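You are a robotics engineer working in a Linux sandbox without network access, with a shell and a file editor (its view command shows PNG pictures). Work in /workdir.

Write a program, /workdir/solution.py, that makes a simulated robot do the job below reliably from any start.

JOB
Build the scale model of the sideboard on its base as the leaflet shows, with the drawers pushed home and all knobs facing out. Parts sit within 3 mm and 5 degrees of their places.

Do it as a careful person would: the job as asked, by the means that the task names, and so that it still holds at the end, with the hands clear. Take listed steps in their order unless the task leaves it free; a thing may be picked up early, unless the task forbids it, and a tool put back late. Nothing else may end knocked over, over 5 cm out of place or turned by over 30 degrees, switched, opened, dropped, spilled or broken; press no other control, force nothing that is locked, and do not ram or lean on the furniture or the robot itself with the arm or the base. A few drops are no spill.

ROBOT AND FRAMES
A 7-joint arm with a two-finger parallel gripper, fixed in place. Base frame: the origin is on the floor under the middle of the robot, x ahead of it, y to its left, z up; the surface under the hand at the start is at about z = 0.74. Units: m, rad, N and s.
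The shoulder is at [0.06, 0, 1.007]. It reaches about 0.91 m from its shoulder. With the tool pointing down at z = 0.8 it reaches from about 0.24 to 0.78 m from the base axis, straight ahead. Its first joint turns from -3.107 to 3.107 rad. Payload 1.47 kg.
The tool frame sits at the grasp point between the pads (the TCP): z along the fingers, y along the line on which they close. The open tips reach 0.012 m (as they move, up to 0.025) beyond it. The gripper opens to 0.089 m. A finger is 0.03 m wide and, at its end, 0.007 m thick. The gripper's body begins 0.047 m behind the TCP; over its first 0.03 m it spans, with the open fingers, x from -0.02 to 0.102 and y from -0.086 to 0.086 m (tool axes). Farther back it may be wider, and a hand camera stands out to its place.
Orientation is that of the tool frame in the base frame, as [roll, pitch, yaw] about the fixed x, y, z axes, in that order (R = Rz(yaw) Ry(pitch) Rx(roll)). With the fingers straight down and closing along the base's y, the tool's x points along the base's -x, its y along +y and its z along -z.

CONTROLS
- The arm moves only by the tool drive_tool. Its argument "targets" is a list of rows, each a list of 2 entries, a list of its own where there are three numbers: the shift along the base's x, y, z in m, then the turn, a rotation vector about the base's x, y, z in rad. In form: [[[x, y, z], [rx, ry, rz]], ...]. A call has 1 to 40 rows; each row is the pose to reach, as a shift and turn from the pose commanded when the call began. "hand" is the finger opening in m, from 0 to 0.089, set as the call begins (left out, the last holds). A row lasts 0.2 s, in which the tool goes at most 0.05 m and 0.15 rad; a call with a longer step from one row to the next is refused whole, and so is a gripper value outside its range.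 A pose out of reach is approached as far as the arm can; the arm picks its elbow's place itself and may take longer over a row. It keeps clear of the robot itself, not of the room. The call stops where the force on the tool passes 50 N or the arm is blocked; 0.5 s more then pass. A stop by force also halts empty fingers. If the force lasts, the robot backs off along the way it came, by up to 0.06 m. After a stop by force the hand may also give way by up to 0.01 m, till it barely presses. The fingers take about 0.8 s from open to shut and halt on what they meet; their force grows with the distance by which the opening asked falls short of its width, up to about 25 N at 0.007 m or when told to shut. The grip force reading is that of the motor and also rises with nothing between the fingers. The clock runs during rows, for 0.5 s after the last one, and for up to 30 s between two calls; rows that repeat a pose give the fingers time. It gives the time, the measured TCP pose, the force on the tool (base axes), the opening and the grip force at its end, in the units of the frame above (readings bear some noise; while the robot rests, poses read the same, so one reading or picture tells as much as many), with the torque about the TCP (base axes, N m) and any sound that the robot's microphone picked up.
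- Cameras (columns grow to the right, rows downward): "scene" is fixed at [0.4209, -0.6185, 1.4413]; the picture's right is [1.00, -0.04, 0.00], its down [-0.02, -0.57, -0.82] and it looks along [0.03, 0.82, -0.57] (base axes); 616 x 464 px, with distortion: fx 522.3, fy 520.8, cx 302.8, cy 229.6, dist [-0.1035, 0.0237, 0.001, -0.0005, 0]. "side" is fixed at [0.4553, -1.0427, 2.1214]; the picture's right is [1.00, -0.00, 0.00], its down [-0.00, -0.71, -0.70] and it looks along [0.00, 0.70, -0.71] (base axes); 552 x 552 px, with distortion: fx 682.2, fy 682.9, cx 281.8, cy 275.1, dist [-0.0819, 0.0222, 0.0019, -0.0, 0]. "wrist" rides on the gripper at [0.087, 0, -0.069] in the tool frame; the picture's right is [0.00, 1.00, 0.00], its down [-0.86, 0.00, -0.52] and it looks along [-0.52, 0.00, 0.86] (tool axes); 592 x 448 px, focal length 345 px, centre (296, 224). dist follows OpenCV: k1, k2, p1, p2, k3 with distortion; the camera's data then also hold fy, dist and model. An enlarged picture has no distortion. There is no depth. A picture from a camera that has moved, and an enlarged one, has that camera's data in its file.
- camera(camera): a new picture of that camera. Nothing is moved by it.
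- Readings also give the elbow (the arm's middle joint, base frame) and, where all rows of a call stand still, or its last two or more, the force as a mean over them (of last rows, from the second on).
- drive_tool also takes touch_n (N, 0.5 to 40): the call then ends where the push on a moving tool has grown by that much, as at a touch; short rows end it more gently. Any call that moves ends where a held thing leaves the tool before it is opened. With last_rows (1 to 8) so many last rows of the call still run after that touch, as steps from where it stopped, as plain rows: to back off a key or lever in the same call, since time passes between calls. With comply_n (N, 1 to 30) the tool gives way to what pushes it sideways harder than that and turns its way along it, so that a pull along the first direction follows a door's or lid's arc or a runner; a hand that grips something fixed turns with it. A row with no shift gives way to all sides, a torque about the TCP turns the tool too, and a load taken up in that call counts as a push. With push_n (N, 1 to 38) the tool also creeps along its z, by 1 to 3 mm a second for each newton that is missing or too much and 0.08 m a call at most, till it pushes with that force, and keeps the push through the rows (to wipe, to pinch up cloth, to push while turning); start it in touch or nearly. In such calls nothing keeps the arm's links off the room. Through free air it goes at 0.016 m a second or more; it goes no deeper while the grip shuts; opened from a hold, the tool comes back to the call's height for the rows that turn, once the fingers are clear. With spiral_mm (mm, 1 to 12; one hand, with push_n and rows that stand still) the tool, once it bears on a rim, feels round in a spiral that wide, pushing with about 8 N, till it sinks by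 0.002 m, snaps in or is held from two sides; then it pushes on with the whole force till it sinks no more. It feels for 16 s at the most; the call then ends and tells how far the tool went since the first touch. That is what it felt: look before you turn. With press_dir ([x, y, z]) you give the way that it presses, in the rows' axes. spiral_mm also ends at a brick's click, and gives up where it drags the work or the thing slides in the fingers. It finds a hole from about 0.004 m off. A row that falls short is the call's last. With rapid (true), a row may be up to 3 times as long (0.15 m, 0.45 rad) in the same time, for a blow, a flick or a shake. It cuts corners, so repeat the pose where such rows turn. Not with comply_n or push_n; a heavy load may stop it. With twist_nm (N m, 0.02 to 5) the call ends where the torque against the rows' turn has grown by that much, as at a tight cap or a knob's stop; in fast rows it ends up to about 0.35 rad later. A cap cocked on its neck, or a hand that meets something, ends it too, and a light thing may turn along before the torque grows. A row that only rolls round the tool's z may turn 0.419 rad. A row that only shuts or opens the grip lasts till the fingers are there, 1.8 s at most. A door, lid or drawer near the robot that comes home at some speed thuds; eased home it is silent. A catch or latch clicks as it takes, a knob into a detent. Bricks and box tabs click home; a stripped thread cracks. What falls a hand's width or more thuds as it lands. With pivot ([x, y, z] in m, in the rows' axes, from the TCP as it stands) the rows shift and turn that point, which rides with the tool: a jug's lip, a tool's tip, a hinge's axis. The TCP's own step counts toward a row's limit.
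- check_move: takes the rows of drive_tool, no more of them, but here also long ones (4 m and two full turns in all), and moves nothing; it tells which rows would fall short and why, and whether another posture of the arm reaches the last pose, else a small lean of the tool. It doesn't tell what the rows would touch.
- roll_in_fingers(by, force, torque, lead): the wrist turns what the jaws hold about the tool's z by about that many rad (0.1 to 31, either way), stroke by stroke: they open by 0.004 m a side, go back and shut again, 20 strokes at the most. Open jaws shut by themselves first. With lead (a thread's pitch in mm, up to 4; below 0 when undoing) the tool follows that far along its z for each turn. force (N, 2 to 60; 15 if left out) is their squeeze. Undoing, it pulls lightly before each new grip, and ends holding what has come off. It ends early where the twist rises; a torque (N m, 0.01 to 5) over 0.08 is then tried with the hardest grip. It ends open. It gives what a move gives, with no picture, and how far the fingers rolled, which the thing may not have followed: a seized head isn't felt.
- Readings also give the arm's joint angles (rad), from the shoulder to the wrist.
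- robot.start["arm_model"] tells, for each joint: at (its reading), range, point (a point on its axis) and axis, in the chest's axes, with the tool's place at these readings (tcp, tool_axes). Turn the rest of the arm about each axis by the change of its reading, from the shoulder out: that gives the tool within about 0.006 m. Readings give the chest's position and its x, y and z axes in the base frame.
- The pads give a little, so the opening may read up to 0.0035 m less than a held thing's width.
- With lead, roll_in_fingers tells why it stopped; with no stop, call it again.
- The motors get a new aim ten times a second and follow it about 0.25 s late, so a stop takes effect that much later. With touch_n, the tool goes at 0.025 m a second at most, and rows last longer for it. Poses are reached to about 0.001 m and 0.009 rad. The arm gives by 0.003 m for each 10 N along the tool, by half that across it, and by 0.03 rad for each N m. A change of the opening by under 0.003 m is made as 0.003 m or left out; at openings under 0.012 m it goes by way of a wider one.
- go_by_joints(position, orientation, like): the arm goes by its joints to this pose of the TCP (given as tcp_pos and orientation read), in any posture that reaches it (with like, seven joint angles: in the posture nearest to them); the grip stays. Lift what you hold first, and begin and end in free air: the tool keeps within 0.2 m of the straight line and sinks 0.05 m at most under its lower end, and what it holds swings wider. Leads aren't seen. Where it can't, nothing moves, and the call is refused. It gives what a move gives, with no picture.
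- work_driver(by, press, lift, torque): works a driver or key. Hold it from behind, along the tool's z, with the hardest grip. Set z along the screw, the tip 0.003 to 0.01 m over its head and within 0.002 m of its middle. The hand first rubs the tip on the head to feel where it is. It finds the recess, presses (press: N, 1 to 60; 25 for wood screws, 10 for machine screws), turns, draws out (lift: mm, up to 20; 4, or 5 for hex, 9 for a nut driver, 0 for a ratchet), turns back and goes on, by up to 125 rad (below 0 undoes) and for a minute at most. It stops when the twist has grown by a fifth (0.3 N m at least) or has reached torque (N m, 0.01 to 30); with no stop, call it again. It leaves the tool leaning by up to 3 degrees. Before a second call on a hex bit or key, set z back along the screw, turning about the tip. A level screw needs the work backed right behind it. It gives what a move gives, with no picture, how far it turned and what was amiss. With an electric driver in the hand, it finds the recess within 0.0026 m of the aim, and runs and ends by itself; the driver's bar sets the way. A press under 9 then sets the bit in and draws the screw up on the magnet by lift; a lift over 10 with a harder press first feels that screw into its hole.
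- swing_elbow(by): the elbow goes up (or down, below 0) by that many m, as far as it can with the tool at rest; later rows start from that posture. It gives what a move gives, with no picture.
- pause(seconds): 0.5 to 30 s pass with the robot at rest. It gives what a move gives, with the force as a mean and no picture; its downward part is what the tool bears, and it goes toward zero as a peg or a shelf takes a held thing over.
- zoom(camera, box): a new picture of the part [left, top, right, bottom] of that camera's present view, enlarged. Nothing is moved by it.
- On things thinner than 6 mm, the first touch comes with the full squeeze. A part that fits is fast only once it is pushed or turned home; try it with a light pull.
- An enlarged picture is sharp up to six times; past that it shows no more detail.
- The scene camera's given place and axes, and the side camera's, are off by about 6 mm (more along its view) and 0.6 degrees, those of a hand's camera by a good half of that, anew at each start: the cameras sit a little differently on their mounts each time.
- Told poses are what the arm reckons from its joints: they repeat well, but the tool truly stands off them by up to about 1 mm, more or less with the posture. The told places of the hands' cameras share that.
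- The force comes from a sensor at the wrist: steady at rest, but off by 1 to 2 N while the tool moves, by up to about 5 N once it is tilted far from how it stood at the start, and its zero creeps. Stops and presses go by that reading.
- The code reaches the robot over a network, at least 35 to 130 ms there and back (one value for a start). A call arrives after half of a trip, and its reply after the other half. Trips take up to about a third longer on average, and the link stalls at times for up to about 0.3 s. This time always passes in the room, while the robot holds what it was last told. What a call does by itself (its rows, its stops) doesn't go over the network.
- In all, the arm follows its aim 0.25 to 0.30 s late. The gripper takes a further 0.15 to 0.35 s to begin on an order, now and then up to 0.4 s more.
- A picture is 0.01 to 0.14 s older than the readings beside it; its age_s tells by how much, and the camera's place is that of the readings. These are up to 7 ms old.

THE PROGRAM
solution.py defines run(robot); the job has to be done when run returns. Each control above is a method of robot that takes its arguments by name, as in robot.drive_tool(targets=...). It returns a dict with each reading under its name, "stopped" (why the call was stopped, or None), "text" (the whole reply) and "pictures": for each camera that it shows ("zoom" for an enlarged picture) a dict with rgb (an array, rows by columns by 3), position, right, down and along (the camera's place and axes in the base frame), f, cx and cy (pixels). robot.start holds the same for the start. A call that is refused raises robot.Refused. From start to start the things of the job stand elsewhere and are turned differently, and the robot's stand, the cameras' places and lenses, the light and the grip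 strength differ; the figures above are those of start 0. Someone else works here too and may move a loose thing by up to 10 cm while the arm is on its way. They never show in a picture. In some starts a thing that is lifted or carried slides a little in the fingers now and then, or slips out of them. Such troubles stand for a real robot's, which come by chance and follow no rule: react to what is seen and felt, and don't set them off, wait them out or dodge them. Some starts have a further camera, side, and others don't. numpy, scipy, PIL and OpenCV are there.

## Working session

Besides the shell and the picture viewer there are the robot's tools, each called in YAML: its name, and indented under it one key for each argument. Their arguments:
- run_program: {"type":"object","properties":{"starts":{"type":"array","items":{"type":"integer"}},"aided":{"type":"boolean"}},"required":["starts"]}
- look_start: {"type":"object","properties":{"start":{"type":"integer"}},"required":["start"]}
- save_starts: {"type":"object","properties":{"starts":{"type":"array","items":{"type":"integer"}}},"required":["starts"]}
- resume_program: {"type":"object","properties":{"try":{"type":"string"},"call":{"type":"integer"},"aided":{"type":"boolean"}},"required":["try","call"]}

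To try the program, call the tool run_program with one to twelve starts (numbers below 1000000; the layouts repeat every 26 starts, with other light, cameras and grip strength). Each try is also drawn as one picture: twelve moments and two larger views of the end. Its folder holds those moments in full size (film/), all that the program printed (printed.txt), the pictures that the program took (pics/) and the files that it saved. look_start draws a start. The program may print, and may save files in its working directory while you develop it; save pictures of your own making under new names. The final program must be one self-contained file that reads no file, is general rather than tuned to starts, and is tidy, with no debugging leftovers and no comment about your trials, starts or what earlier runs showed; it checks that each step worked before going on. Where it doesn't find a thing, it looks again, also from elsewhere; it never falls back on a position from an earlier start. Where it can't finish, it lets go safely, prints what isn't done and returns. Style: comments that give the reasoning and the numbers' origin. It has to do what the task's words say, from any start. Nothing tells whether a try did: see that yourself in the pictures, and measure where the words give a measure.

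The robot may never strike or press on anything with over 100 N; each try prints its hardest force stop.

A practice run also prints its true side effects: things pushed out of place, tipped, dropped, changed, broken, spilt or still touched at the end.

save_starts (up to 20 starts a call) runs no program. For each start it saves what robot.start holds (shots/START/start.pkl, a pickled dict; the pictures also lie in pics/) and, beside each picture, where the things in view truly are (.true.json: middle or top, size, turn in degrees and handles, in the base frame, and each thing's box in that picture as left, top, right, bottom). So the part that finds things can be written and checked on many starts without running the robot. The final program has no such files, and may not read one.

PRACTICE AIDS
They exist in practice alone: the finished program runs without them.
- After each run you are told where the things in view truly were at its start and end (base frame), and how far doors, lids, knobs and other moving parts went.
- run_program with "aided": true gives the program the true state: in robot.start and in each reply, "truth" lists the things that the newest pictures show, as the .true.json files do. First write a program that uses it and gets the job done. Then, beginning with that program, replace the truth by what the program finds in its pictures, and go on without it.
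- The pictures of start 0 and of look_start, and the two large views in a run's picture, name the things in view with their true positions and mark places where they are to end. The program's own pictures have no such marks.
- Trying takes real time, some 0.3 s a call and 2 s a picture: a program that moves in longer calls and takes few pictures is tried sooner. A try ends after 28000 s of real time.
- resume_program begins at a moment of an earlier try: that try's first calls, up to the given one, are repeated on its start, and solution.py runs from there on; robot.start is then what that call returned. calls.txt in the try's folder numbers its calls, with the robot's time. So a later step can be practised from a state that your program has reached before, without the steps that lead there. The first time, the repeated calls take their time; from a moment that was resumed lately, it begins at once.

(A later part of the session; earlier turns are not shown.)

```bash
cd /workdir && cat src/f_job.py | sed -n 340,640p
```

```text
            # Its ends are out of sight from the middle.
            stations.insert(0, arm.joints.within_reach(shifted(hover, 150 * hover[:3, 0] * (1, 1, 0) + 70 * Z)))
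        views = []
        for station in stations:
            arm.travel(station, self.bench.obstacles(), opening=step.opening)
            views.append(arm.look(part.solids().corners()))
        # One view tells height and tilt less well than they are known, so at first these are held.
        fit = Fit(before)
        for span, turn, slack, grid in ((6, 4, 1, 1.0), (6, 4, 3, 1.0), (20, 15, 2, 2.0)):
            if fit.score < 0.8:
                found = locate(views, part.shape, before, leeway(span, span, 0, 0, 0, turn),
                               leeway(2, 2, 0.4 * slack, 0.5 * slack, 0.5 * slack, 1.5), self.bench.obstacles(part), step=grid)
                fit = found if found.score > fit.score + 0.05 else fit
        if fit.score < 0.7:
            raise Trouble(f"the {part.kind.name} is not where it was")
        part.frame = fit.frame
        return distance(part.frame, before) < 4 and angle_between(part.frame, before) < 3

    def look_at_seat(self, part, place):
        """Measures a part that has been let go at its place; if the hand hides it, also from the front."""
        arm, views, along = self.arm, [], np.abs(place.way @ place.frame[:3, :3])
        arm.go(arm.joints.within_reach(shifted(arm.aim, 30 * Z)), hand=max(arm.opening, 50.0) / 1000)
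        for rolls in (None, (135, -135), (-135, 135)):
            if rolls:
                self.bench.move_to_view(place.frame[:3, 3], 260, rolls=(*rolls, 90, -90, 0), slants=(31, 15))
            views += self.look_round(part, place, place.frame)[0]
            fit = locate(views, part.shape, place.frame, leeway(*(2 + 11 * along), 0, 1.2, 0), leeway(*(1 + along), 1, 1, 1),
                         self.bench.obstacles(part), place.frame)
            print(f"  seated: {apply(inverse(place.frame), fit.frame[:3, 3]).round(1)} {angle_between(fit.frame, place.frame):.1f} {fit.score:.2f}/{fit.shown:.0f} proud {place.proud(fit.frame, part.shape.points).max():.1f}")  # DEV
            if fit.score > 0.7 and fit.shown > 45:
                break
        if fit.score < 0.6 or not place.holds(fit.frame):
            raise Trouble(f"the {part.kind.name} is not in its place")
        part.frame = fit.frame

    # ------------------------------------------------------------------------ handling

    def raise_board(self, part, raising):
        """Swings a lying board up between the open fingers."""
        arm, start = self.arm, raising.path[0]
        stopped = arm.go(shifted(start, 12 * Z))
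        # On a flat surface the tip has to be within 0.8 mm of it, the height of the board's chamfer.
        beyond = 4.0 * raising.flat
        height = arm.feel(shifted(start, -beyond * Z), 3.0) - beyond
        if stopped or height > 2.0:
            raise Trouble(f"the fingers met something on their way to the {part.kind.name}")
        if arm.follow([shifted(tool, (height + 0.3) * raising.flat * Z) for tool in raising.path] + raising.path[-1:]):
            raise Trouble(f"the {part.kind.name} cannot be raised")
        part.frame = raising.frame

    def pick(self, part, grasp, place):
        """Takes the part and lifts it free; from inside the place, it is drawn out the way it went in."""
        arm = self.arm
        tool = part.frame @ grasp.tool
        there = distance(arm.aim, tool) < 1
        stopped = not there and arm.go(shifted(tool, (grasp.depth + 5) * way_out(tool)))
        # 12 mm under the width gives the full squeeze, and keeps the tips off the bench if they miss.
        shut = grasp.width - 12 if grasp.width > 24 else 0.0
        if not stopped and shut and fingers(grasp.width).at(shifted(tool, -2.5 * Z)).gap(self.bench.obstacles(part)) < 0:
            # The tips ride over a thin part's chamfers unless they are pressed down beside it as they close.
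            arm.grip(grasp.width + 5)
            arm.feel(shifted(tool, -8 * Z), 3.0)
            for opening in (arm.opening, shut):
                arm.rub([arm.aim] * 3, 12.0, hand=opening / 1000)
        elif stopped or not there and arm.feel(tool) > 1.0:
            raise Trouble(f"the fingers met something on their way to the {part.kind.name}")
        else:
            arm.grip(shut)
        self.part, self.grasp, self.held = part, grasp, inverse(grasp.closed)
        if not self.holding():
            raise Trouble(f"the fingers did not close on the {part.kind.name}")
        if place.holds(part.frame):
            stuck = arm.feel(shifted(tool, -(place.stroke + 5) * place.way), 8.0)
        else:
            self.origin = Place(part.kind, part.frame, -Z, 18, holder=self.bench.holder_of(part))
            stuck = arm.go(shifted(tool, 20 * Z), 10.0)
        if stuck:
            raise Trouble(f"the {part.kind.name} did not come free")
        arm.aim = arm.at

    def drag(self, part, tool, end):
        """Slides the part over the bench under the fingertips, whose rubber grips better than the bench."""
        arm = self.arm
        arm.go(shifted(tool, 6 * Z))
        arm.feel(shifted(tool, -3 * Z), 4.0)
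        held = inverse(part.frame) @ arm.aim
        arm.rub([shifted(frame, (part.frame - frame)[2, 3] * Z) @ held for frame in line(part.frame, end, 5.0)], 6.0)
        part.frame = end
        part.frame = toppled(part)
        arm.go(shifted(arm.aim, 25 * Z))

    def slide_in(self, tool, way, beyond):
        """Feels along the way to the tool pose, giving way to chamfers; gives how far short it ends."""
        arm, unloaded = self.arm, self.arm.force
        for _ in range(4):
            left = arm.feel(shifted(tool, beyond * way)) - beyond
            if left < 1.2:
                break
            # Pressed 2 mm further, about 5 N, a chamfer pushes towards the opening.
            stop = arm.aim
            arm.follow([shifted(stop, 2.0 * way)] * 2)
            push = arm.force - unloaded
            aside = push - (push @ way) * way
            print(f"  left {left:.1f} push {(push @ tool[:3, :3]).round(1)}")  # DEV
            if np.linalg.norm(aside) < 0.8 and -push @ way > 1.5:
                break
            nudge = 0.5 * aside / max(np.linalg.norm(aside), 0.8)
            tool = shifted(tool, nudge)
            arm.go(shifted(stop, nudge - way))
        return left

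    def put(self, place, goal):
        """Brings the held part along the place's way, by touch, and lets it go."""
        arm, part, obstacles = self.arm, self.part, self.bench.obstacles(self.part)

        def tool_at(shift, back):
            return shifted(shift @ goal @ inverse(self.held), place.lift - back * place.way)

        arm.travel(tool_at(np.eye(4), place.stroke + 25), obstacles, part.shape.solids.at(self.held))
        shift = self.look_in_hand(place)
        across = [axis for axis in goal[:3, :3].T if abs(axis @ place.way) < 0.5]
        # Clearances and chamfers take up about 1 mm, so after two misses it is tried that far to each side.
        for offset in ((0, 0), (0, 0), (1, 0), (-1, 0), (0, 1), (0, -1)):
            for _ in range(3):
                if arm.go(tool_at(shift, place.stroke + 4)):
                    raise Trouble(f"the {part.kind.name} touched something")
                shift = shifted(self.look_in_hand(place), np.dot(offset, across))
                if distance(tool_at(shift, place.stroke + 4), arm.aim) < 2.0:
                    break
            effort, short = self.planner.effort_at(place, goal @ inverse(self.held), self.grasp, obstacles)
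            if effort == np.inf:
                raise Trouble(f"the {part.kind.name} has slid too far in the fingers")
            arm.go(tool_at(shift, place.stroke + 3))
            # The walls are loose, and would tip if a drawer were pushed far beyond home.
            left = self.slide_in(tool_at(shift, short), place.way, 0.0 if short else 2.0 if place.lift.any() else 3.5)
            print(f"  left {left:.1f} short {short}")  # DEV
            if left < 1.2:
                self.release(shifted(goal, -short * place.way))
                return
        raise Trouble(f"the {part.kind.name} does not go in")

    def release(self, frame):
        arm = self.arm
        arm.grip(self.grasp.release)
        self.part.frame, self.part = frame, None
        arm.go(shifted(arm.aim, (self.grasp.depth + 6) * way_out(arm.aim)), 15.0)

    def carry_out(self, step, place):
        """Does a step on the way to the place."""
        part = step.part
        if isinstance(step, Drag):
            self.drag(part, part.frame @ step.tool, step.end)
            return
        if step.raising:
            # The way is worked out anew, for the pose that has just been measured.
            raising = self.planner.raising(part, step.grasp, self.bench.obstacles(part))[1]
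            if not raising:
                return
            self.raise_board(part, raising)
        self.pick(part, step.grasp, place)
        self.put(step.place, step.goal)
        if step.place is not place:
            part.frame = step.goal

    def push_home(self, part, place):
        """Pushes the part where it stands proudest, with shut fingertips; gives whether it felt home."""
        arm, kind = self.arm, part.kind
        # A drawer is pushed by its knob, and the others on top: in the middle, or at an end that is up.
        points = [(0, -46, -3)] if kind is DRAWER else [kind.size * (x, 0, 0.5) for x in (0, -0.35, 0.35)]
        proud = place.proud(part.frame, points)
        point = points[proud.argmax() if np.ptp(proud) > 2 else 0]
        back = -(proud.max() + 6) * place.way
        with supposing(part, place.frame):
            home = self.planner.press_on(part, apply(place.frame, point), place.way, 0.0, [pose(back / 2), pose(back)])
        if home is None:
            raise Trouble(f"the fingers cannot get at the {kind.name}")
        arm.travel(shifted(home, back), self.bench.obstacles(), opening=0.0)
        unloaded = arm.force
        left = arm.feel(shifted(home, 2 * place.way), 4.0) - 2
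        touched = left > -2 or (unloaded - arm.force) @ place.way > 1.5
        print(f"  pushed {left:.1f} {touched}")  # DEV
        if left > 1.5 and kind is PLANK:
            # It rests on the tenons. Turns 1 mm apart cannot pass over their 1.2 mm chamfers.
            arm.rub([shifted(arm.aim, spin(Z, 360 * radius)[:3, 0] * radius) for radius in np.linspace(0.5, 3.5, 36)], 5.0)
            left = (home - arm.at)[:3, 3] @ place.way
            print(f"  rubbed {left:.1f}")  # DEV
        arm.go(shifted(home, back), 15.0)
        return touched and left < 1.5

    def seat(self, part, place):
        """Sees that a part at its place is home, and pushes it if it is not."""
        def proud():
            return place.proud(part.frame, part.shape.points).max()

        for _ in range(3):
            felt_home = proud() > 1.0 and self.push_home(part, place)
            self.look_at_seat(part, place)
            # The pictures tell the depth to about 1.5 mm; a touch is surer.
            if proud() < (4.0 if felt_home else 2.2):
                part.frame, part.seated = place.frame, True
                return
        raise Trouble(f"the {part.kind.name} does not go home")

    def put_back(self):
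        """Returns the held part to where it came from; if it does not go in there, it is set on top."""
        arm = self.arm
        try:
            self.put(self.origin, self.origin.frame)
        except Trouble:
            if self.holding():
                tool = self.origin.frame @ inverse(self.held)
                arm.travel(shifted(tool, 50 * Z), self.bench.obstacles(self.part), self.part.shape.solids.at(self.held))
                arm.feel(shifted(tool, -10 * Z))
                self.release(arm.at @ self.held)

    def recover(self, part, place):
        """Frees the hand and finds out where the part is now."""
        arm = self.arm
        spot = (arm.at @ self.held if self.part else part.frame)[:3, 3]
        if self.holding():
            inside = place.holds(arm.at @ self.held)
            if arm.feel(shifted(arm.aim, -place.way * place.stroke if inside else 20 * Z), 8.0) > 5:
                self.release(arm.at @ self.held)
            else:
                self.put_back()
            spot = (arm.at @ self.held if self.part else part.frame)[:3, 3]
        self.part = None
        arm.go(arm.joints.within_reach(shifted(arm.aim, 40 * way_out(arm.aim))), 15.0)
        self.bench.find_again(part, spot)

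    def fill(self, place):
        """Brings a part home to the place, and begins anew from wherever a mishap leaves it."""
        parts = [part for part in self.bench.parts if part.kind is place.kind and not part.seated]
        part, moved, tried_seating, troubles = parts[0], False, False, []
        stuck = f"no {place.kind.name} can be taken so that it goes in its place"
        for _ in range(20):
            try:
                inside = place.holds(part.frame)
                tried_seating = inside and not tried_seating
                if tried_seating:
                    self.seat(part, place)
                    return
                # After a mishap the same part comes first: it may lean on one of its fellows.
                step = (inside or moved) and self.planner.next_step([part], place)
                step = step or not inside and self.planner.next_step(parts, place)
                if not step:
                    raise Trouble(stuck)
                part, moved = step.part, True
                if self.come_over(step):
                    self.carry_out(step, place)
            except Trouble as trouble:
                print(f"Trying again: {trouble}.")
                troubles.append(str(trouble))
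                self.recover(part, place)
                if troubles.count(stuck) > 1 or troubles.count(troubles[-1]) > 4:
                    raise
        raise Trouble(f"the {place.kind.name} could not be brought home")

    def build(self, steps):
        """Fills the places step by step, and strikes each from its list when it is done."""
        for places in steps:
            # The order within a step is free, and taking the other parts may free one that has fallen among them.
            for last_turn in (False, True):
                for place in list(places):
                    try:
                        self.fill(place.at(self.bench.base.frame))
                        places.remove(place)
                    except Trouble:
                        if last_turn:
                            raise


def run(robot):
    arm = Arm(robot)
    bench = Bench(arm)
    builder, steps = Builder(arm, bench), [list(places) for places in STEPS]
    try:
        arm.unfold()
        bench.survey()
        builder.build(steps)
    except (Trouble, robot.Refused) as trouble:
        print(f"Stopped: {trouble}. Not in place: {', '.join(place.kind.name for places in steps for place in places)}.")
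        with contextlib.suppress(Trouble, robot.Refused):
            if builder.holding():
                builder.put_back()
    else:
        print("The sideboard is built.")
    with contextlib.suppress(Trouble, robot.Refused):
        arm.rise(TABLE + 300)
```

```bash
cd /workdir && cat src/d_kit.py
```

```text
# ---------------------------------------------------------------------------- the kit
# Sizes were measured in rectified close-ups of the hand camera. Each part has the model's
# axes, as it stands in the model, and its origin in the middle of its main body.

UPRIGHT, FACE_UP = np.eye(4), spin(X, -90)


class Handle:
    """Where a part can be pinched: the fingers come from up to the point and close along the axis.

    depths are how far the tips may pass the point, the best first. Handles with a cost of 2
    are for parts that have fallen over. A board that lies can be raised by a handle with a
    lever, which is the length from there to the opposite edge.
    """

    def __init__(self, point, up, axis, width, depths, cost=0.0, rolls=(0,), lever=0.0):
        self.point, self.up, self.axis, self.width = np.array(point, float), up, axis, width
        self.depths, self.cost, self.rolls, self.lever = depths, cost, rolls, lever


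class Grasp:
    """The tool's pose in the part's frame. It is pitched about the closing axis, and rolled off it."""

    PAD = np.array([(x, 0, -z) for x in np.linspace(-15, 15, 11) for z in range(38)])

    def __init__(self, handle, turn, depth, flip, pitch, roll):
        up, closing = handle.up, flip * handle.axis
        square = np.eye(4)
        square[:3, :3] = np.c_[np.cross(closing, -up), closing, -up]
        square = square @ spin(Y, pitch)
        tool = square @ spin(X, roll)
        # The patch of the pad that lies on the part is centred under the handle's point.
        pad = apply(tool, self.PAD)
        heights = pad @ up - (pad @ up).min()
        patch = pad[heights <= depth].mean(0)
        self.depth = depth + handle.width / 2 * abs(np.sin(np.radians(roll)))
        tip = handle.point - patch + up * (patch @ up - (pad @ up).min() - self.depth)
        behind = pose(-tip_reach(handle.width) * Z)
        self.tool = turn @ shifted(tool, tip) @ behind
        # A thin part turns to lie flat between the pads; a wide one is held as it was met.
        self.closed = turn @ shifted(square, tip) @ behind if handle.width < 20 else self.tool
        self.point, self.up = apply(turn, handle.point), turn[:3, :3] @ up
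        self.lever = handle.lever * (depth == handle.depths[0] and not roll)
        # 6 mm a side clears the error of a located part, and 3.5 mm frees one that is let go.
        self.width, self.opening = handle.width, min(handle.width + 12, WIDEST)
        self.release = np.clip(handle.width + 7, 12.0, WIDEST)
        self.cost = handle.cost + handle.depths.index(depth) + abs(pitch) / 20 + abs(roll) / 4


class Kind:
    """A sort of part. alike lists the axes about which half a turn leaves it the same.

    size is that of its main body. Between two moves it may be set on the bench, turned as in
    rests, or stood in its rack, upright or turned as in sideways.
    """

    def __init__(self, name, shape, size, alike, handles, rests=(), sideways=()):
        self.name, self.shape, self.size, self.handles = name, shape, np.array(size), handles
        self.rests, self.sideways = rests, sideways
        self.alike = [np.eye(4)] + [spin(axis, 180) for axis in alike]
        self.body = Shape([block(*size)])

    def grasps(self):
        """All ways to pinch it, the plainest first."""
        grasps = [Grasp(handle, *choice) for handle in self.handles for choice in itertools.product(
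            self.alike, handle.depths, (-1, 1), (0, -8, 8, -18, 18, -30, 30, -45, 45, -60, 60), handle.rolls)]
        distinct = {tuple(grasp.tool.round(2).ravel()): grasp for grasp in reversed(grasps)}.values()
        return sorted((grasp for grasp in distinct if hand(max(grasp.opening - 2, grasp.width + 1)).at(grasp.tool).gap(self.shape.solids) > 0),
                      key=lambda grasp: grasp.cost)

    def nearest(self, frame, other):
        """The pose, among those that look the same as frame, that is turned least from other."""
        return min((frame @ turn for turn in self.alike), key=lambda option: angle_between(option, other))

    def mistakes(self):
        """The turns after which its body has nearly the same outline, but the part is another way round."""
        turns = []
        for vector in Rotation.create_group("O").as_rotvec():
            turn = pose(turn=vector)
            if (np.abs(np.abs(turn[:3, :3]) @ self.size - self.size).max() < 21
                    and all(angle_between(self.nearest(turn, other), other) > 1 for other in turns)):
                turns.append(turn)
        return turns


def wall_kind(name, sides):
    """An upright, 10 x 80 x 90 with 7 mm tenons; grooves and a shelf ledge on the given sides."""
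    blocks = [block(10, 65, 90), block((-1.7 if -1 in sides else -5, 1.7), 75, 90)]
    blocks += [block((5 * s, 9 * s), 64, (-7, -3), 0.4) for s in sides]
    handles = [Handle((0, 0, 45), Z, X, 10, (22,)), Handle((0, 0, 45), Z, Y, 80, (22,), 2)]
    for end in (-1, 1):
        blocks += [block(10, (37.5 * end, 40 * end), 90), block(6, (14 * end, 28 * end), 104, 1.2, 0.2)]
        blocks += [block((5 * s, 9 * s), (29 * end, 32 * end), (-3, 0), 0.4) for s in sides]
        handles += [Handle((12 * end, 0, 45), Z, Y, 80, (26,), 2), Handle((0, 40 * end, 25), end * Y, X, 10, (22,), 2)]
        handles += [Handle((5 * end, 0, z), end * X, Y, 80, (8,), 2) for z in (0, 30)]
    return Kind(name, Shape(blocks), (10, 80, 90), [Z] * (len(sides) - 1), handles, [spin(Y, -90)])


def shelf_kind(name, length):
    # On the tray the tips pass below the shelf, and there is room to lean the fingers.
    handles = [Handle((x, 0, 3), Z, Y, 56, (10, 4.7), 1.5 * (x > 0), (0, -12, 12)) for x in (0, length / 2 - 18)]
    handles += [Handle((0, 0, 3), Z, X, length, (4.7,), 2)] * (length < WIDEST)
    return Kind(name, Shape([block(length, 56, 6, 0.8)]), (length, 56, 6), (X, Y, Z), handles, [UPRIGHT])


def board_handles(length, middles):
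    """A board's handles on its upper edge, and others on all edges for when it has fallen."""
    handles = [Handle((x, 0, 44.5), Z, Y, 4, (16, 6), 0, (0, -4, 4), 89) for x in middles]
    handles += [Handle((0, 0, -44.5), -Z, Y, 4, (16, 6), 2, lever=89)]
    for side in (-1, 1):
        handles += [Handle((x * (length / 2 - 10), 0, 44.5 * side), side * Z, Y, 4, (16, 6), 2) for x in (-1, 1)]
        handles += [Handle((side * length / 2, 0, z), side * X, Y, 4, (16, 6), 2, lever=length * (z == 0)) for z in (-28, 0, 28)]
    return handles


def board_kind(name, length):
    return Kind(name, Shape([block(length, 4, 89, 0.8)]), (length, 4, 89), (X, Y, Z), board_handles(length, [0]),
                sideways=[spin(Y, 90)])


WALL_X = np.array([-174.0, -72.0, 0.0, 72.0, 174.0])
BAY_X = (WALL_X[1:] + WALL_X[:-1]) / 2
END, DIVIDER = wall_kind("end", (1,)), wall_kind("divider", (-1, 1))
WIDE_SHELF, NARROW_SHELF = shelf_kind("wide shelf", 91), shelf_kind("narrow shelf", 61)
WIDE_BOARD, NARROW_BOARD = board_kind("wide backboard", 98), board_kind("narrow backboard", 68)
# A door is taken beside its knob; it has five dark slats on both faces.
DOOR = Kind("door", Shape([block(98, 4, 89, 0.8), block(7.5, (-10, -4), (34.5, 40.5))],
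                          marks=[block((x - 3.8, x + 3.8), 4.3, 62, 0.0) for x in range(-30, 31, 15)]), (98, 4, 89), (),
            board_handles(98, [-23, 23]) + [Handle((0, -10, 37.5), -Y, X, 7.5, (7,), 2)],
            [FACE_UP], [spin(Y, 90), spin(Y, -90)])
# Only the front, above the knob, can be held while a drawer goes in. The other handles fetch it.
DRAWER = Kind("drawer", Shape([block(61, (-36, -31), 41, 0.6), block(9.5, (-46, -36), 9.5, None),
                               block((-29, -26), (-31, 36), (-20.5, 15.5)), block((26, 29), (-31, 36), (-20.5, 15.5)),
                               block(52, (33, 36), (-20.5, 15.5)), block(52, (-31, 33), (-20.5, -17.5))]), (59, 72, 39), (),
              [Handle((0, -33.5, 20.5), Z, Y, 5, (12,)), Handle((0, 12, 15.5), Z, X, 58, (25,), 0.5),
               Handle((-27.5, 0, 15.5), Z, X, 3, (15,), 1), Handle((27.5, 0, 15.5), Z, X, 3, (15,), 1),
               Handle((0, 34.5, 15.5), Z, Y, 3, (15,), 1), Handle((0, 12, -20.5), -Z, X, 58, (25,), 2),
               Handle((0, -36, 0), -Y, X, 61, (14,), 2), Handle((0, 36, 0), Y, X, 58, (25,), 2),
               Handle((-29, 0, 0), -X, Y, 72, (20,), 2), Handle((29, 0, 0), X, Y, 72, (20,), 2)],
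              [UPRIGHT, FACE_UP])
# No finger fits between the two planks, so the second one is held by its upper 4 mm only.
PLANK = Kind("top plank", Shape([block(370, 41.6, 11)], [block((x - 3.25, x + 3.25), 14.5, (-5.5, 2)) for x in WALL_X]),
             (370, 41.6, 11), (Z,), [Handle((0, 0, 5.5), Z, Y, 41.6, (9, 4))])

BASE_TOP = TABLE + 32.0
BASE = Shape([block(364, 80, (-11, 0)), block(320, 106, (-32, -17), None)],
             [block((x - 3.25, x + 3.25), (13.75 * s, 28.25 * s), (-8, 0)) for x in WALL_X for s in (-1, 1)])


class Place:
    """Where a part of a kind belongs, and the straight way on which it gets there.

    stroke is the length of that way from where the part first could touch the model. A part
    may be let go short of home by one of the given lengths, to be pushed the rest of the way.
    """

    def __init__(self, kind, frame, way, stroke, shorts=(0.0,), holder=None):
        self.kind, self.frame, self.way, self.stroke, self.shorts, self.holder = kind, frame, way, stroke, shorts, holder
        # What it costs to get on from here, if the part is only set down to be taken anew.
        self.cost = 0.0
        # A drawer is carried above its floor, by about half of its 2 mm of room under the ledges.
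        self.lift = 1.2 * Z * (abs(way @ Z) < 0.5)

    def at(self, frame):
        return Place(self.kind, frame @ self.frame, frame[:3, :3] @ self.way, self.stroke, self.shorts)

    def proud(self, frame, points):
        """How far short of home these points of a part at this pose are."""
        return (apply(self.frame, points) - apply(self.kind.nearest(frame, self.frame), points)) @ self.way

    def holds(self, frame):
        """Whether a part at this pose is on the way in, though perhaps not home."""
        offset = (frame - self.frame)[:3, 3]
        return (np.linalg.norm(np.cross(offset, self.way)) < 5 and abs(offset @ self.way) < self.stroke + 2
                and angle_between(self.kind.nearest(frame, self.frame), self.frame) < 8)


# The leaflet's steps 2 to 8; the base of step 1 is already on its jig. Walls sink by their
# 7 mm tenons, shelves rest on ledges 42 mm up, and the backboards stop the drawers.
BAYS = [(BAY_X[k], WIDE_SHELF, WIDE_BOARD) for k in (0, 3)] + [(BAY_X[k], NARROW_SHELF, NARROW_BOARD) for k in (1, 2)]
STEPS = [
    [Place(END, pose((WALL_X[k], 0, 45)) @ spin(Z, turn), -Z, 7) for k, turn in ((4, 180), (0, 0))],
    [Place(DIVIDER, pose((x, 0, 45)), -Z, 7) for x in WALL_X[3:0:-1]],
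    [Place(shelf, pose((x, 0, 45)), -Z, 48) for x, shelf, _ in BAYS],
    [Place(board, pose((x, 35, 44.5)), -Z, 90) for x, _, board in BAYS],
    [Place(DRAWER, pose((BAY_X[k], -3, z + 20.5)), Y, 73, (0, 12)) for k, z in ((1, 0), (2, 0), (1, 48))],
    [Place(DOOR, pose((BAY_X[k], -35, 44.5)), -Z, 90) for k in (0, 3)],
    [Place(PLANK, pose((0, y, 95.5)), -Z, 7, np.arange(0, 7.6, 0.5)) for y in (21, -21)],
]


class Holder:
    """A rack or tray with its origin on the bench top; each spot may hold one of its kinds."""

    def __init__(self, name, blocks, spots, kinds, outlines, slot=None):
        slots = [block(*(np.add(spot[k], (-slot[k] / 2, slot[k] / 2)) for k in (0, 1)), (8, blocks[0][1][2]))
                 for spot in spots if slot]
        self.name, self.shape, self.kinds = name, Shape(blocks, slots, spacing=4.0), kinds
        self.spots = [pose(spot) for spot in spots]
        self.members = [(Shape(blocks, spacing=5.0), np.eye(4)), *zip(outlines, self.spots)]
        self.full = Shape.joined(self.members)


# Parts stand 8 mm above the bench in the racks' slots; the shelves lie on two rails.
WALL_RACK = Holder("rack of uprights", [block(222, 100, (0, 24.5))], [(46 * k, 0, 60) for k in range(-2, 3)],
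                   [END] * 2 + [DIVIDER] * 3, [Shape([block(10, 80, 90)], spacing=5.0)] * 5, (12, 84))
BOARD_RACK = Holder("rack of boards", [block(116, 218, (0, 25))], [(0, 38 * k - 95, 52.5) for k in range(6)],
                    [DOOR, NARROW_BOARD, WIDE_BOARD] * 2,
                    [Shape([block(length, 4, 89, 0.8)], spacing=5.0) for length in (98, 98, 68, 68, 98, 98)], (102, 4.8))
TRAY = Holder("tray", [block(208, 132, (0, 4), None), block(210, (-66, -30), (4, 18)), block(210, (30, 66), (4, 18))],
              [(x, y, 21) for x in (-47, 62) for y in (-48, 48)], [WIDE_SHELF, NARROW_SHELF] * 2,
              [WIDE_SHELF.shape] * 2 + [NARROW_SHELF.shape] * 2)
# The leaflet leans back by 30 degrees from its lower edge; the second box is its prop.
LEAFLET = Shape.joined([(Shape([block(422, (0, 3), (2, 304))], spacing=8.0), spin(X, -30))])
LEAFLET.solids += Solids.of([block(422, (60, 170), (0, 100))])
```

```bash
cd /workdir && cat src/e_bench.py
```

```text
# ---------------------------------------------------------------------------- the bench

BENCH_TOP = Solids.of([block(3000, 3000, (TABLE - 100, TABLE))])
ON_BENCH = pose(TABLE * Z)
# Along and across the base, this covers all of the bench that the arm reaches.
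WORK_AREA = (-750, 800), (-350, 480)


class Part(Thing):
    """A part of the kit, or a holder."""

    def __init__(self, kind, frame):
        super().__init__(kind.shape, frame)
        self.kind, self.seated = kind, False


def resting(shape, turn=np.eye(4)):
    """The pose of the shape, turned so, on the bench top under the robot's origin."""
    return shifted(turn, (TABLE - shape.solids.at(turn).span(Z)[0]) * Z)


def redness(views, points, blockers):
    """(R - G) / (R + G) at each point: below 0 on the green bench, about 0.2 on the dark wood."""
    total = sum(view.colours(points) * view.shows(points, blockers)[:, None] for view in views)
    return (total[:, 0] - total[:, 1]) / (total[:, 0] + total[:, 1] + 1)


class Bench:
    """What stands where, and the looks by which it is found out."""

    def __init__(self, arm):
        self.arm, self.base, self.fixtures, self.holders, self.parts = arm, None, [], [], []
        self.green = self.top = None
        self.cameras = [Camera(arm.robot, name) for name in arm.robot.start["pictures"] if name != "wrist"]

    def things(self, *without):
        return [thing for thing in self.fixtures + self.holders + self.parts if thing not in without]

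    def obstacles(self, *without):
        return BENCH_TOP + solids_of(self.things(*without))

    def holder_of(self, part):
        return next((holder for holder in self.holders if holder.solids().gap(part.solids()) < 2), None)

    def move_to_view(self, point, away, **choices):
        self.arm.travel(self.arm.view_poses(point, away, self.obstacles(), **choices)[0], self.obstacles(), opening=WIDEST)

    def look_at(self, point, away, points=(), **choices):
        self.move_to_view(point, away, **choices)
        return self.arm.look(points)

    def watch(self, points, margin=15.0):
        """A view of the points from each fixed camera."""
        return [View(camera.picture(camera.whole.told, points, margin), camera.lens, self.arm.solids())
                for camera in self.cameras]

    def sweep(self, bearings, radius):
        """Pictures straight down from 0.6 m above the bench, well above all that stands on it."""
        tools = [self.arm.joints.from_polar([bearing, radius, TABLE + 490, 0, 0, -31.1]) for bearing in bearings]
        if distance(tools[-1], self.arm.at) < distance(tools[0], self.arm.at):
            tools.reverse()
        views = []
        for tool in tools:
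            self.arm.travel(tool, self.obstacles(), opening=WIDEST)
            views.append(self.arm.look())
        return views

    def detect(self, plan, shape, rests, count, known, headings=360, plausible=lambda frame: True):
        """Up to count good fits of the shape that overlap neither each other nor the known things."""
        blockers, spread = solids_of(known), leeway(6, 6, 0.7, 0.3, 0.3, 4)
        fits = []
        for rest in rests:
            for guess in plan.candidates(shape, rest, 3 + 2 * count, headings):
                # From above, a drawer looks much the same whichever way it is turned.
                for turn in (0, 90, 180, 270) if shape is DRAWER.shape else (0,):
                    start = turned(guess, guess[:3, 3], Z, turn)
                    fits.append(refine(plan.views, shape, start, spread, blockers, reaches=(6, 3, 2)))
        found = []
        for fit in sorted(fits, key=lambda fit: -fit.evidence):
            solids = shape.solids.at(fit.frame)
            if len(found) < count and fit.score > 0.62 and solids.gap(blockers) > -4 and plausible(fit.frame):
                found.append(fit)
                blockers += solids
        return found

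    def find_base(self, views):
        plan = Plan(views, np.eye(4), (-300, 850), (-850, 850))
        found = self.detect(plan, BASE, [pose(BASE_TOP * Z)], 1, [], 180)
        if not found:
            raise Trouble("the base is not to be seen")
        frame = pose((*found[0].frame[:2, 3], BASE_TOP)) @ spin(Z, heading(found[0].frame[:3, 0]))
        self.base = Thing(BASE, frame if frame[:2, 1] @ frame[:2, 3] > 0 else frame @ spin(Z, 180))

    def calibrate(self, views):
        """Fits the base, which is level and at a known height, together with the camera's seat.

        It takes views from near and far, with the hand turned as it will be at work. The seat is
        off by up to 10 mm, too far for the edges to draw it in. So the base is first found in
        each view by itself: the shift of the camera that makes these agree is the first guess.
        """
        lens, base = self.arm.camera.lens, self.base
        lens.offset = np.eye(4)
        rows, places, close_ups = [np.r_[0, 0, 0, 3 * Z]], [3 * BASE_TOP], []
        for x, away, roll, slant in ((0, 330, 0, 0), (-90, 240, 90, 31), (0, 240, 0, 31), (90, 240, -90, 31)):
            view = self.look_at(apply(base.frame, (x, 0, 0)), away, rolls=(roll, 0), slants=(slant, 15))
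            fit = locate([view], BASE, base.frame, leeway(24, 24, 12, 0, 0, 1), leeway(5, 5, 5, 0.3, 0.3, 1),
                         Solids(), step=2.0)
            close_ups.append(view)
            if fit.score > 0.7:
                rows += list(np.c_[-view.told[:3, :3], np.eye(3)])
                places += list(fit.frame[:3, 3])
        guess = np.linalg.lstsq(np.r_[rows, 0.1 * np.eye(6)[:3]], np.r_[places, 0, 0, 0], rcond=None)[0]
        lens.offset = pose(guess[:3])
        fit = refine(views + close_ups, BASE, pose((*guess[3:5], BASE_TOP), turn_of(base.frame)),
                     leeway(8, 8, 0.3, 0.05, 0.05, 2), Solids(), reaches=(6, 4, 3, 2, 1, 0.6), calibrate=True)
        if fit.score < 0.75:
            lens.offset = np.eye(4)
            raise Trouble("the base does not fit its pictures")
        base.frame = fit.frame

    def find_leaflet(self, views):
        """It stands somewhere behind the base and matters only as an obstacle."""
        def fit_from(frame, span):
            return locate(views, LEAFLET, frame, leeway(span, span, 0, 0, 0, span / 3.5), leeway(8, 8, 1, 0.5, 0.5, 3),
                          Solids(), step=5.0)

        guesses = [self.base.frame @ pose((x, y, TABLE - BASE_TOP)) for x in (-160, 0, 160) for y in (180, 330)]
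        fits = [fit_from(fit_from(guess, 80).frame, 30) for guess in guesses]
        best = max(fits, key=lambda fit: fit.shown * (fit.score - 0.4))
        return [Thing(LEAFLET, best.frame)] if best.score > 0.45 else []

    def map_top(self, views):
        """Notes where the bare green top shows, on a 10 mm grid; its hull is the bench's outline."""
        grid = np.array(list(itertools.product(range(-700, 700, 10), range(-400, 300, 10), [TABLE - BASE_TOP])))
        points = apply(self.base.frame, grid)
        red = redness(views, points, Solids())
        green = (red < np.percentile(red, 15) / 2).reshape(140, 70).astype(np.uint8)
        self.green = points[cv2.morphologyEx(green, cv2.MORPH_OPEN, np.ones((3, 3))).ravel() > 0, :2]
        self.top = cv2.convexHull(self.green.astype(np.float32))

    def inside(self, point):
        """How far the point lies within the bench's outline."""
        return cv2.pointPolygonTest(self.top, (float(point[0]), float(point[1])), True)

    def bare_spots(self, radius):
        """Middles of free round patches of the bench, those within easy reach first."""
        tree, spots = cKDTree(self.green), []
        filled = tree.query_ball_point(self.green, radius, return_length=True)
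        middles = self.green[filled >= 0.98 * filled.max()]
        things = solids_of(self.things())
        for middle in sorted(middles, key=lambda point: abs(np.linalg.norm(point - self.arm.joints.shoulder[:2]) - 520)):
            if all(np.linalg.norm(middle - spot[:2]) > 45 for spot in spots):
                if Solids.of([block(1.6 * radius, 1.6 * radius, (0, 50))]).at(pose((*middle, TABLE))).gap(things) > 5:
                    spots.append(np.r_[middle, 0])
                    yield spots[-1]

    def find_kit(self, views):
        """The holders and the loose parts, roughly. Until stock is taken, a holder counts as full."""
        plan = Plan(views, self.base.frame, *WORK_AREA)
        holders, parts = [], []
        for kind in (TRAY, BOARD_RACK, WALL_RACK):
            found = self.detect(plan, kind.full, [ON_BENCH], 1, self.fixtures + holders, 360 if kind is TRAY else 180)
            if not found:
                raise Trouble(f"the {kind.name} is not to be seen")
            holders.append(Part(kind, found[0].frame))
            holders[-1].shape = kind.full

        def dark(frame):
            return np.median(redness(views, apply(frame, np.linspace((-170, 0, 6), (170, 0, 6), 30)), Solids())) > 0.06

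        for kind, count, options in ((PLANK, 2, {"headings": 180, "plausible": dark}), (DRAWER, 3, {})):
            found = self.detect(plan, kind.shape, [resting(kind.shape)], count, self.fixtures + holders + parts, **options)
            if len(found) < count:
                raise Trouble(f"a {kind.name} is not to be seen")
            parts += [Part(kind, fit.frame) for fit in found]
        self.holders, self.parts = holders, parts

    def take_stock(self, thing):
        """Looks down on a holder from three sides and tells which part stands in which spot."""
        holder = thing.kind
        spots = np.array([spot[:3, 3] for spot in holder.spots])
        along = np.eye(3)[np.ptp(spots, axis=0).argmax()]
        top = holder.full.solids.span(Z)[1] * Z
        corners = thing.solids().corners()
        views = [self.look_at(apply(thing.frame, top + offset * along), 230, corners) for offset in (-90, 0, 90)]
        thing.frame = refine(views, holder.full, thing.frame, leeway(3, 3, 0.5, 0.2, 0.2, 1), self.obstacles(thing),
                             reaches=(3, 2, 1)).frame
        fits = {}
        for k, spot in enumerate(holder.spots):
            blockers = Shape.joined(holder.members[:k + 1] + holder.members[k + 2:]).solids.at(thing.frame)
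            for kind in set(holder.kinds):
                # Uprights may lean in their slots, about their feet.
                foot = thing.frame @ spot @ pose(kind.shape.solids.span(Z)[0] * Z)
                spans = leeway(1, 1, 0, 0, 4 * (holder is WALL_RACK), 0)
                turns = (0,) if any(turn[2, 2] > 0 for turn in kind.alike[1:]) else (0, 180)
                fits[k, kind] = max((locate(views, kind.shape, thing.frame @ spot @ spin(Z, turn), spans,
                                            leeway(2, 2, 0.5, 2, 2, 1), blockers, foot) for turn in turns),
                                    key=lambda fit: fit.evidence)
        kinds = max(itertools.permutations(holder.kinds), key=lambda order: sum(fits[entry].evidence for entry in enumerate(order)))
        thing.shape = holder.shape
        self.parts += [Part(kind, fits[k, kind].frame) for k, kind in enumerate(kinds)]

    def settle(self, camera, views):
        """Corrects a fixed camera's pose by what the hand camera has found; gives whether that worked."""
        things = [thing for thing in self.things() if thing.shape is not LEAFLET]
        whole, told = Shape.joined([(thing.shape, thing.frame) for thing in things]), camera.whole.told
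        # It is told to within about 6 mm and 0.6 degrees; the search covers three times that.
        fit = locate(views, whole, np.eye(4), leeway(0, 0, 0, 2, 2, 2), leeway(6, 6, 12, 0.5, 0.5, 0.5),
                     self.obstacles(*things), told, step=4.0)
        camera.lens.offset = inverse(told) @ inverse(fit.frame) @ told
        return fit.score > 0.6

    def survey(self):
        """Finds everything; while something is missing, pictures from other places are added."""
        views, calibrated = [], False
        for bearings, radius in ((range(-90, 109, 33), 560), (range(-75, 106, 30), 420), (range(-80, 101, 20), 640)):
            views += self.sweep(bearings, radius)
            try:
                if not calibrated:
                    self.find_base(views)
                    self.fixtures = [self.base] + self.find_leaflet(views)
                    self.calibrate(views)
                    calibrated = True
                self.map_top(views)
                self.find_kit(views)
                break
            except Trouble as trouble:
                missing = trouble
        else:
            raise missing
        outline = solids_of([self.base] + self.holders).corners()
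        watched = []
        for holder in sorted(self.holders, key=lambda holder: heading(holder.frame[:3, 3])):
            self.take_stock(holder)
            watched.append(self.watch(outline, 30.0))
        self.cameras = [camera for camera, views in zip(self.cameras, zip(*watched)) if self.settle(camera, views)]

    def follow_holder(self, views, holder, missing):
        """Finds a holder anew, since it is loose, and moves its parts with it."""
        moving = [holder] + [part for part in self.parts if self.holder_of(part) is holder]
        whole = Shape.joined([(thing.shape, inverse(holder.frame) @ thing.frame) for thing in moving if thing is not missing])
        known = self.things(missing, *moving)
        fit = refine(views, whole, holder.frame, leeway(3, 3, 0.3, 0.1, 0.1, 2), solids_of(known), reaches=(4, 2, 1))
        if fit.score < 0.6:
            plan = Plan(views, holder.frame @ spin(Z, -60), (-300, 300), (-300, 300))
            fit = next(iter(self.detect(plan, whole, [ON_BENCH], 1, known, 120)), Fit(holder.frame))
        change = fit.frame @ inverse(holder.frame)
        for thing in moving:
            thing.frame = change @ thing.frame

    def remeasure(self, views, middle, part, *unseen):
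        """Measures the loose parts that this one may have knocked; an upright leans in its slot by up to 9 degrees."""
        for other in self.parts:
            if other is not part and not other.seated and np.linalg.norm(other.frame[:3, 3] - middle) < 100:
                foot = other.frame @ pose(other.shape.solids.span(Z)[0] * Z)
                fit = locate(views, other.shape, other.frame, leeway(3, 3, 0, 0, 12 * (other.kind in (END, DIVIDER)), 0),
                             leeway(2, 2, 0.5, 1, 2, 2), self.obstacles(other, *unseen), foot)
                if fit.score > 0.6:
                    other.frame = fit.frame

    def room_for(self, part):
        """Gives a test of whether the part could lie at a pose, if it may overlap others by so much."""
        # It may stand in a holder's slot, reach 3.4 mm into the model's grooves, and push loose parts aside.
        loose = [other for other in self.parts if other is not part and not other.seated]
        solid = self.obstacles(part, *self.holders, *loose)
        taken = sum((other.kind.body.solids.at(other.frame).grown(1.5) for other in loose), solids_of(self.holders))

        def test(frame, overlap=6.0):
            return (self.inside(frame[:3, 3]) > 0 and not taken.contain(frame[None, :3, 3])[0]
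                    and part.kind.body.solids.at(frame).gap(solid, 0.0) > -overlap)

        return test

    def recognise(self, views, part, guesses):
        """Takes the best of the guesses at the part's body, tried each way round; gives whether one fits."""
        kind, blockers, spread, room = part.kind, self.obstacles(part), leeway(4, 4, 4, 6, 6, 6), self.room_for(part)

        def best_first(fits, overlap):
            return sorted((fit for fit in fits if room(fit.frame, overlap) and kind.shape.solids.at(fit.frame).gap(blockers) < 5),
                          key=lambda fit: -fit.evidence)

        swaps = {tuple(np.abs(turn).round().ravel()): turn for turn in kind.mistakes()}.values()
        bodies = best_first((refine(views, kind.body, guess @ turn, spread, blockers, reaches=(8, 5, 2, 1))
                             for guess in [part.frame, *guesses] if room(guess, 12.0) for turn in swaps), 9.0)
        fits = best_first((refine(views, kind.shape, body.frame @ turn, spread, blockers, reaches=(6, 3, 2, 1, 0.6))
                           for body in bodies[:3] for turn in kind.mistakes()), 5.0)
        stay = refine(views, kind.shape, part.frame, spread / 4, blockers)
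        # A few edges fit by chance almost anywhere, so a new pose needs about a whole view's worth.
        best = max([stay] + [fit for fit in fits if fit.evidence > 35], key=lambda fit: fit.evidence)
        print("  recognised", [(round(float(f.score), 2), round(f.shown), f.frame[:3, 3].round().tolist()) for f in [stay] + fits[:3]])  # DEV
        if best.score < 0.7:
            return False
        sunk = TABLE - kind.shape.solids.at(best.frame).span(Z)[0]
        part.frame = shifted(best.frame, sunk * Z * (sunk > -1.5))
        return True

    def flat_guesses(self, plan, kind):
        rests = [resting(kind.body, turn) for turn in (np.eye(4), spin(X, 90), spin(Y, 90))]
        return [guess for rest in rests[:1 if kind is PLANK else 3] for guess in plan.candidates(kind.body, rest, 10, 180)]

    def search_near(self, views, part, middle):
        """Brings the things round the middle up to date, then looks for the part among the edges that are left."""
        for holder in self.holders:
            if np.linalg.norm(holder.frame[:3, 3] - middle) < 200:
                self.follow_holder(views, holder, part)
        self.remeasure(views, middle, part, part)
        strays, room = Strays(views, middle, self.things(part)), self.room_for(part)
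        guesses = self.flat_guesses(Plan(views, pose(middle), (-300, 300), (-300, 300)), part.kind)
        for span in (70, 150):
            guesses += strays.poses(part.kind.body, middle - (span, span, 45), middle + (span, span, 75), room)[:8]
        found = self.recognise(views, part, guesses)
        if found:
            self.remeasure(views, part.frame[:3, 3], part)
        return found

    def look_about(self, middle):
        """Six views of a spot from places far apart, and those of the fixed cameras."""
        arm = self.arm
        tools = arm.view_poses(middle, 300, self.obstacles())
        chosen, views = tools[:1], []
        while len(chosen) < min(6, len(tools)):
            chosen.append(max(tools, key=lambda tool: min(distance(tool @ MOUNT, other @ MOUNT) for other in chosen)))
        for tool in sorted(chosen, key=lambda tool: arm.joints.polar(tool)[3]):
            arm.travel(tool, self.obstacles(), opening=WIDEST)
            # The arm may hide the spot from the fixed cameras, so they look at the start and at the end.
            views += [arm.look()] + (self.watch(middle, 170.0) if not views else [])
        return views + self.watch(middle, 170.0)

    def find_again(self, part, spot):
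        """Looks for a part that has fallen or been moved: round the spot first, then all over the bench."""
        for radius in (560, 420, 640, None):
            over_base = self.base.solids().gap(Solids(np.eye(3), spot, (0, 0, 500))) < 0
            middle = np.r_[spot[:2], 45 + (BASE_TOP if over_base else TABLE)]
            if self.search_near(self.look_about(middle), part, middle):
                return
            if radius:
                views = self.sweep(range(-84, 109, 16), radius)
                self.recognise(views, part, self.flat_guesses(Plan(views, self.base.frame, *WORK_AREA), part.kind))
                spot = part.frame[:3, 3]
        raise Trouble(f"the {part.kind.name} is lost")
```

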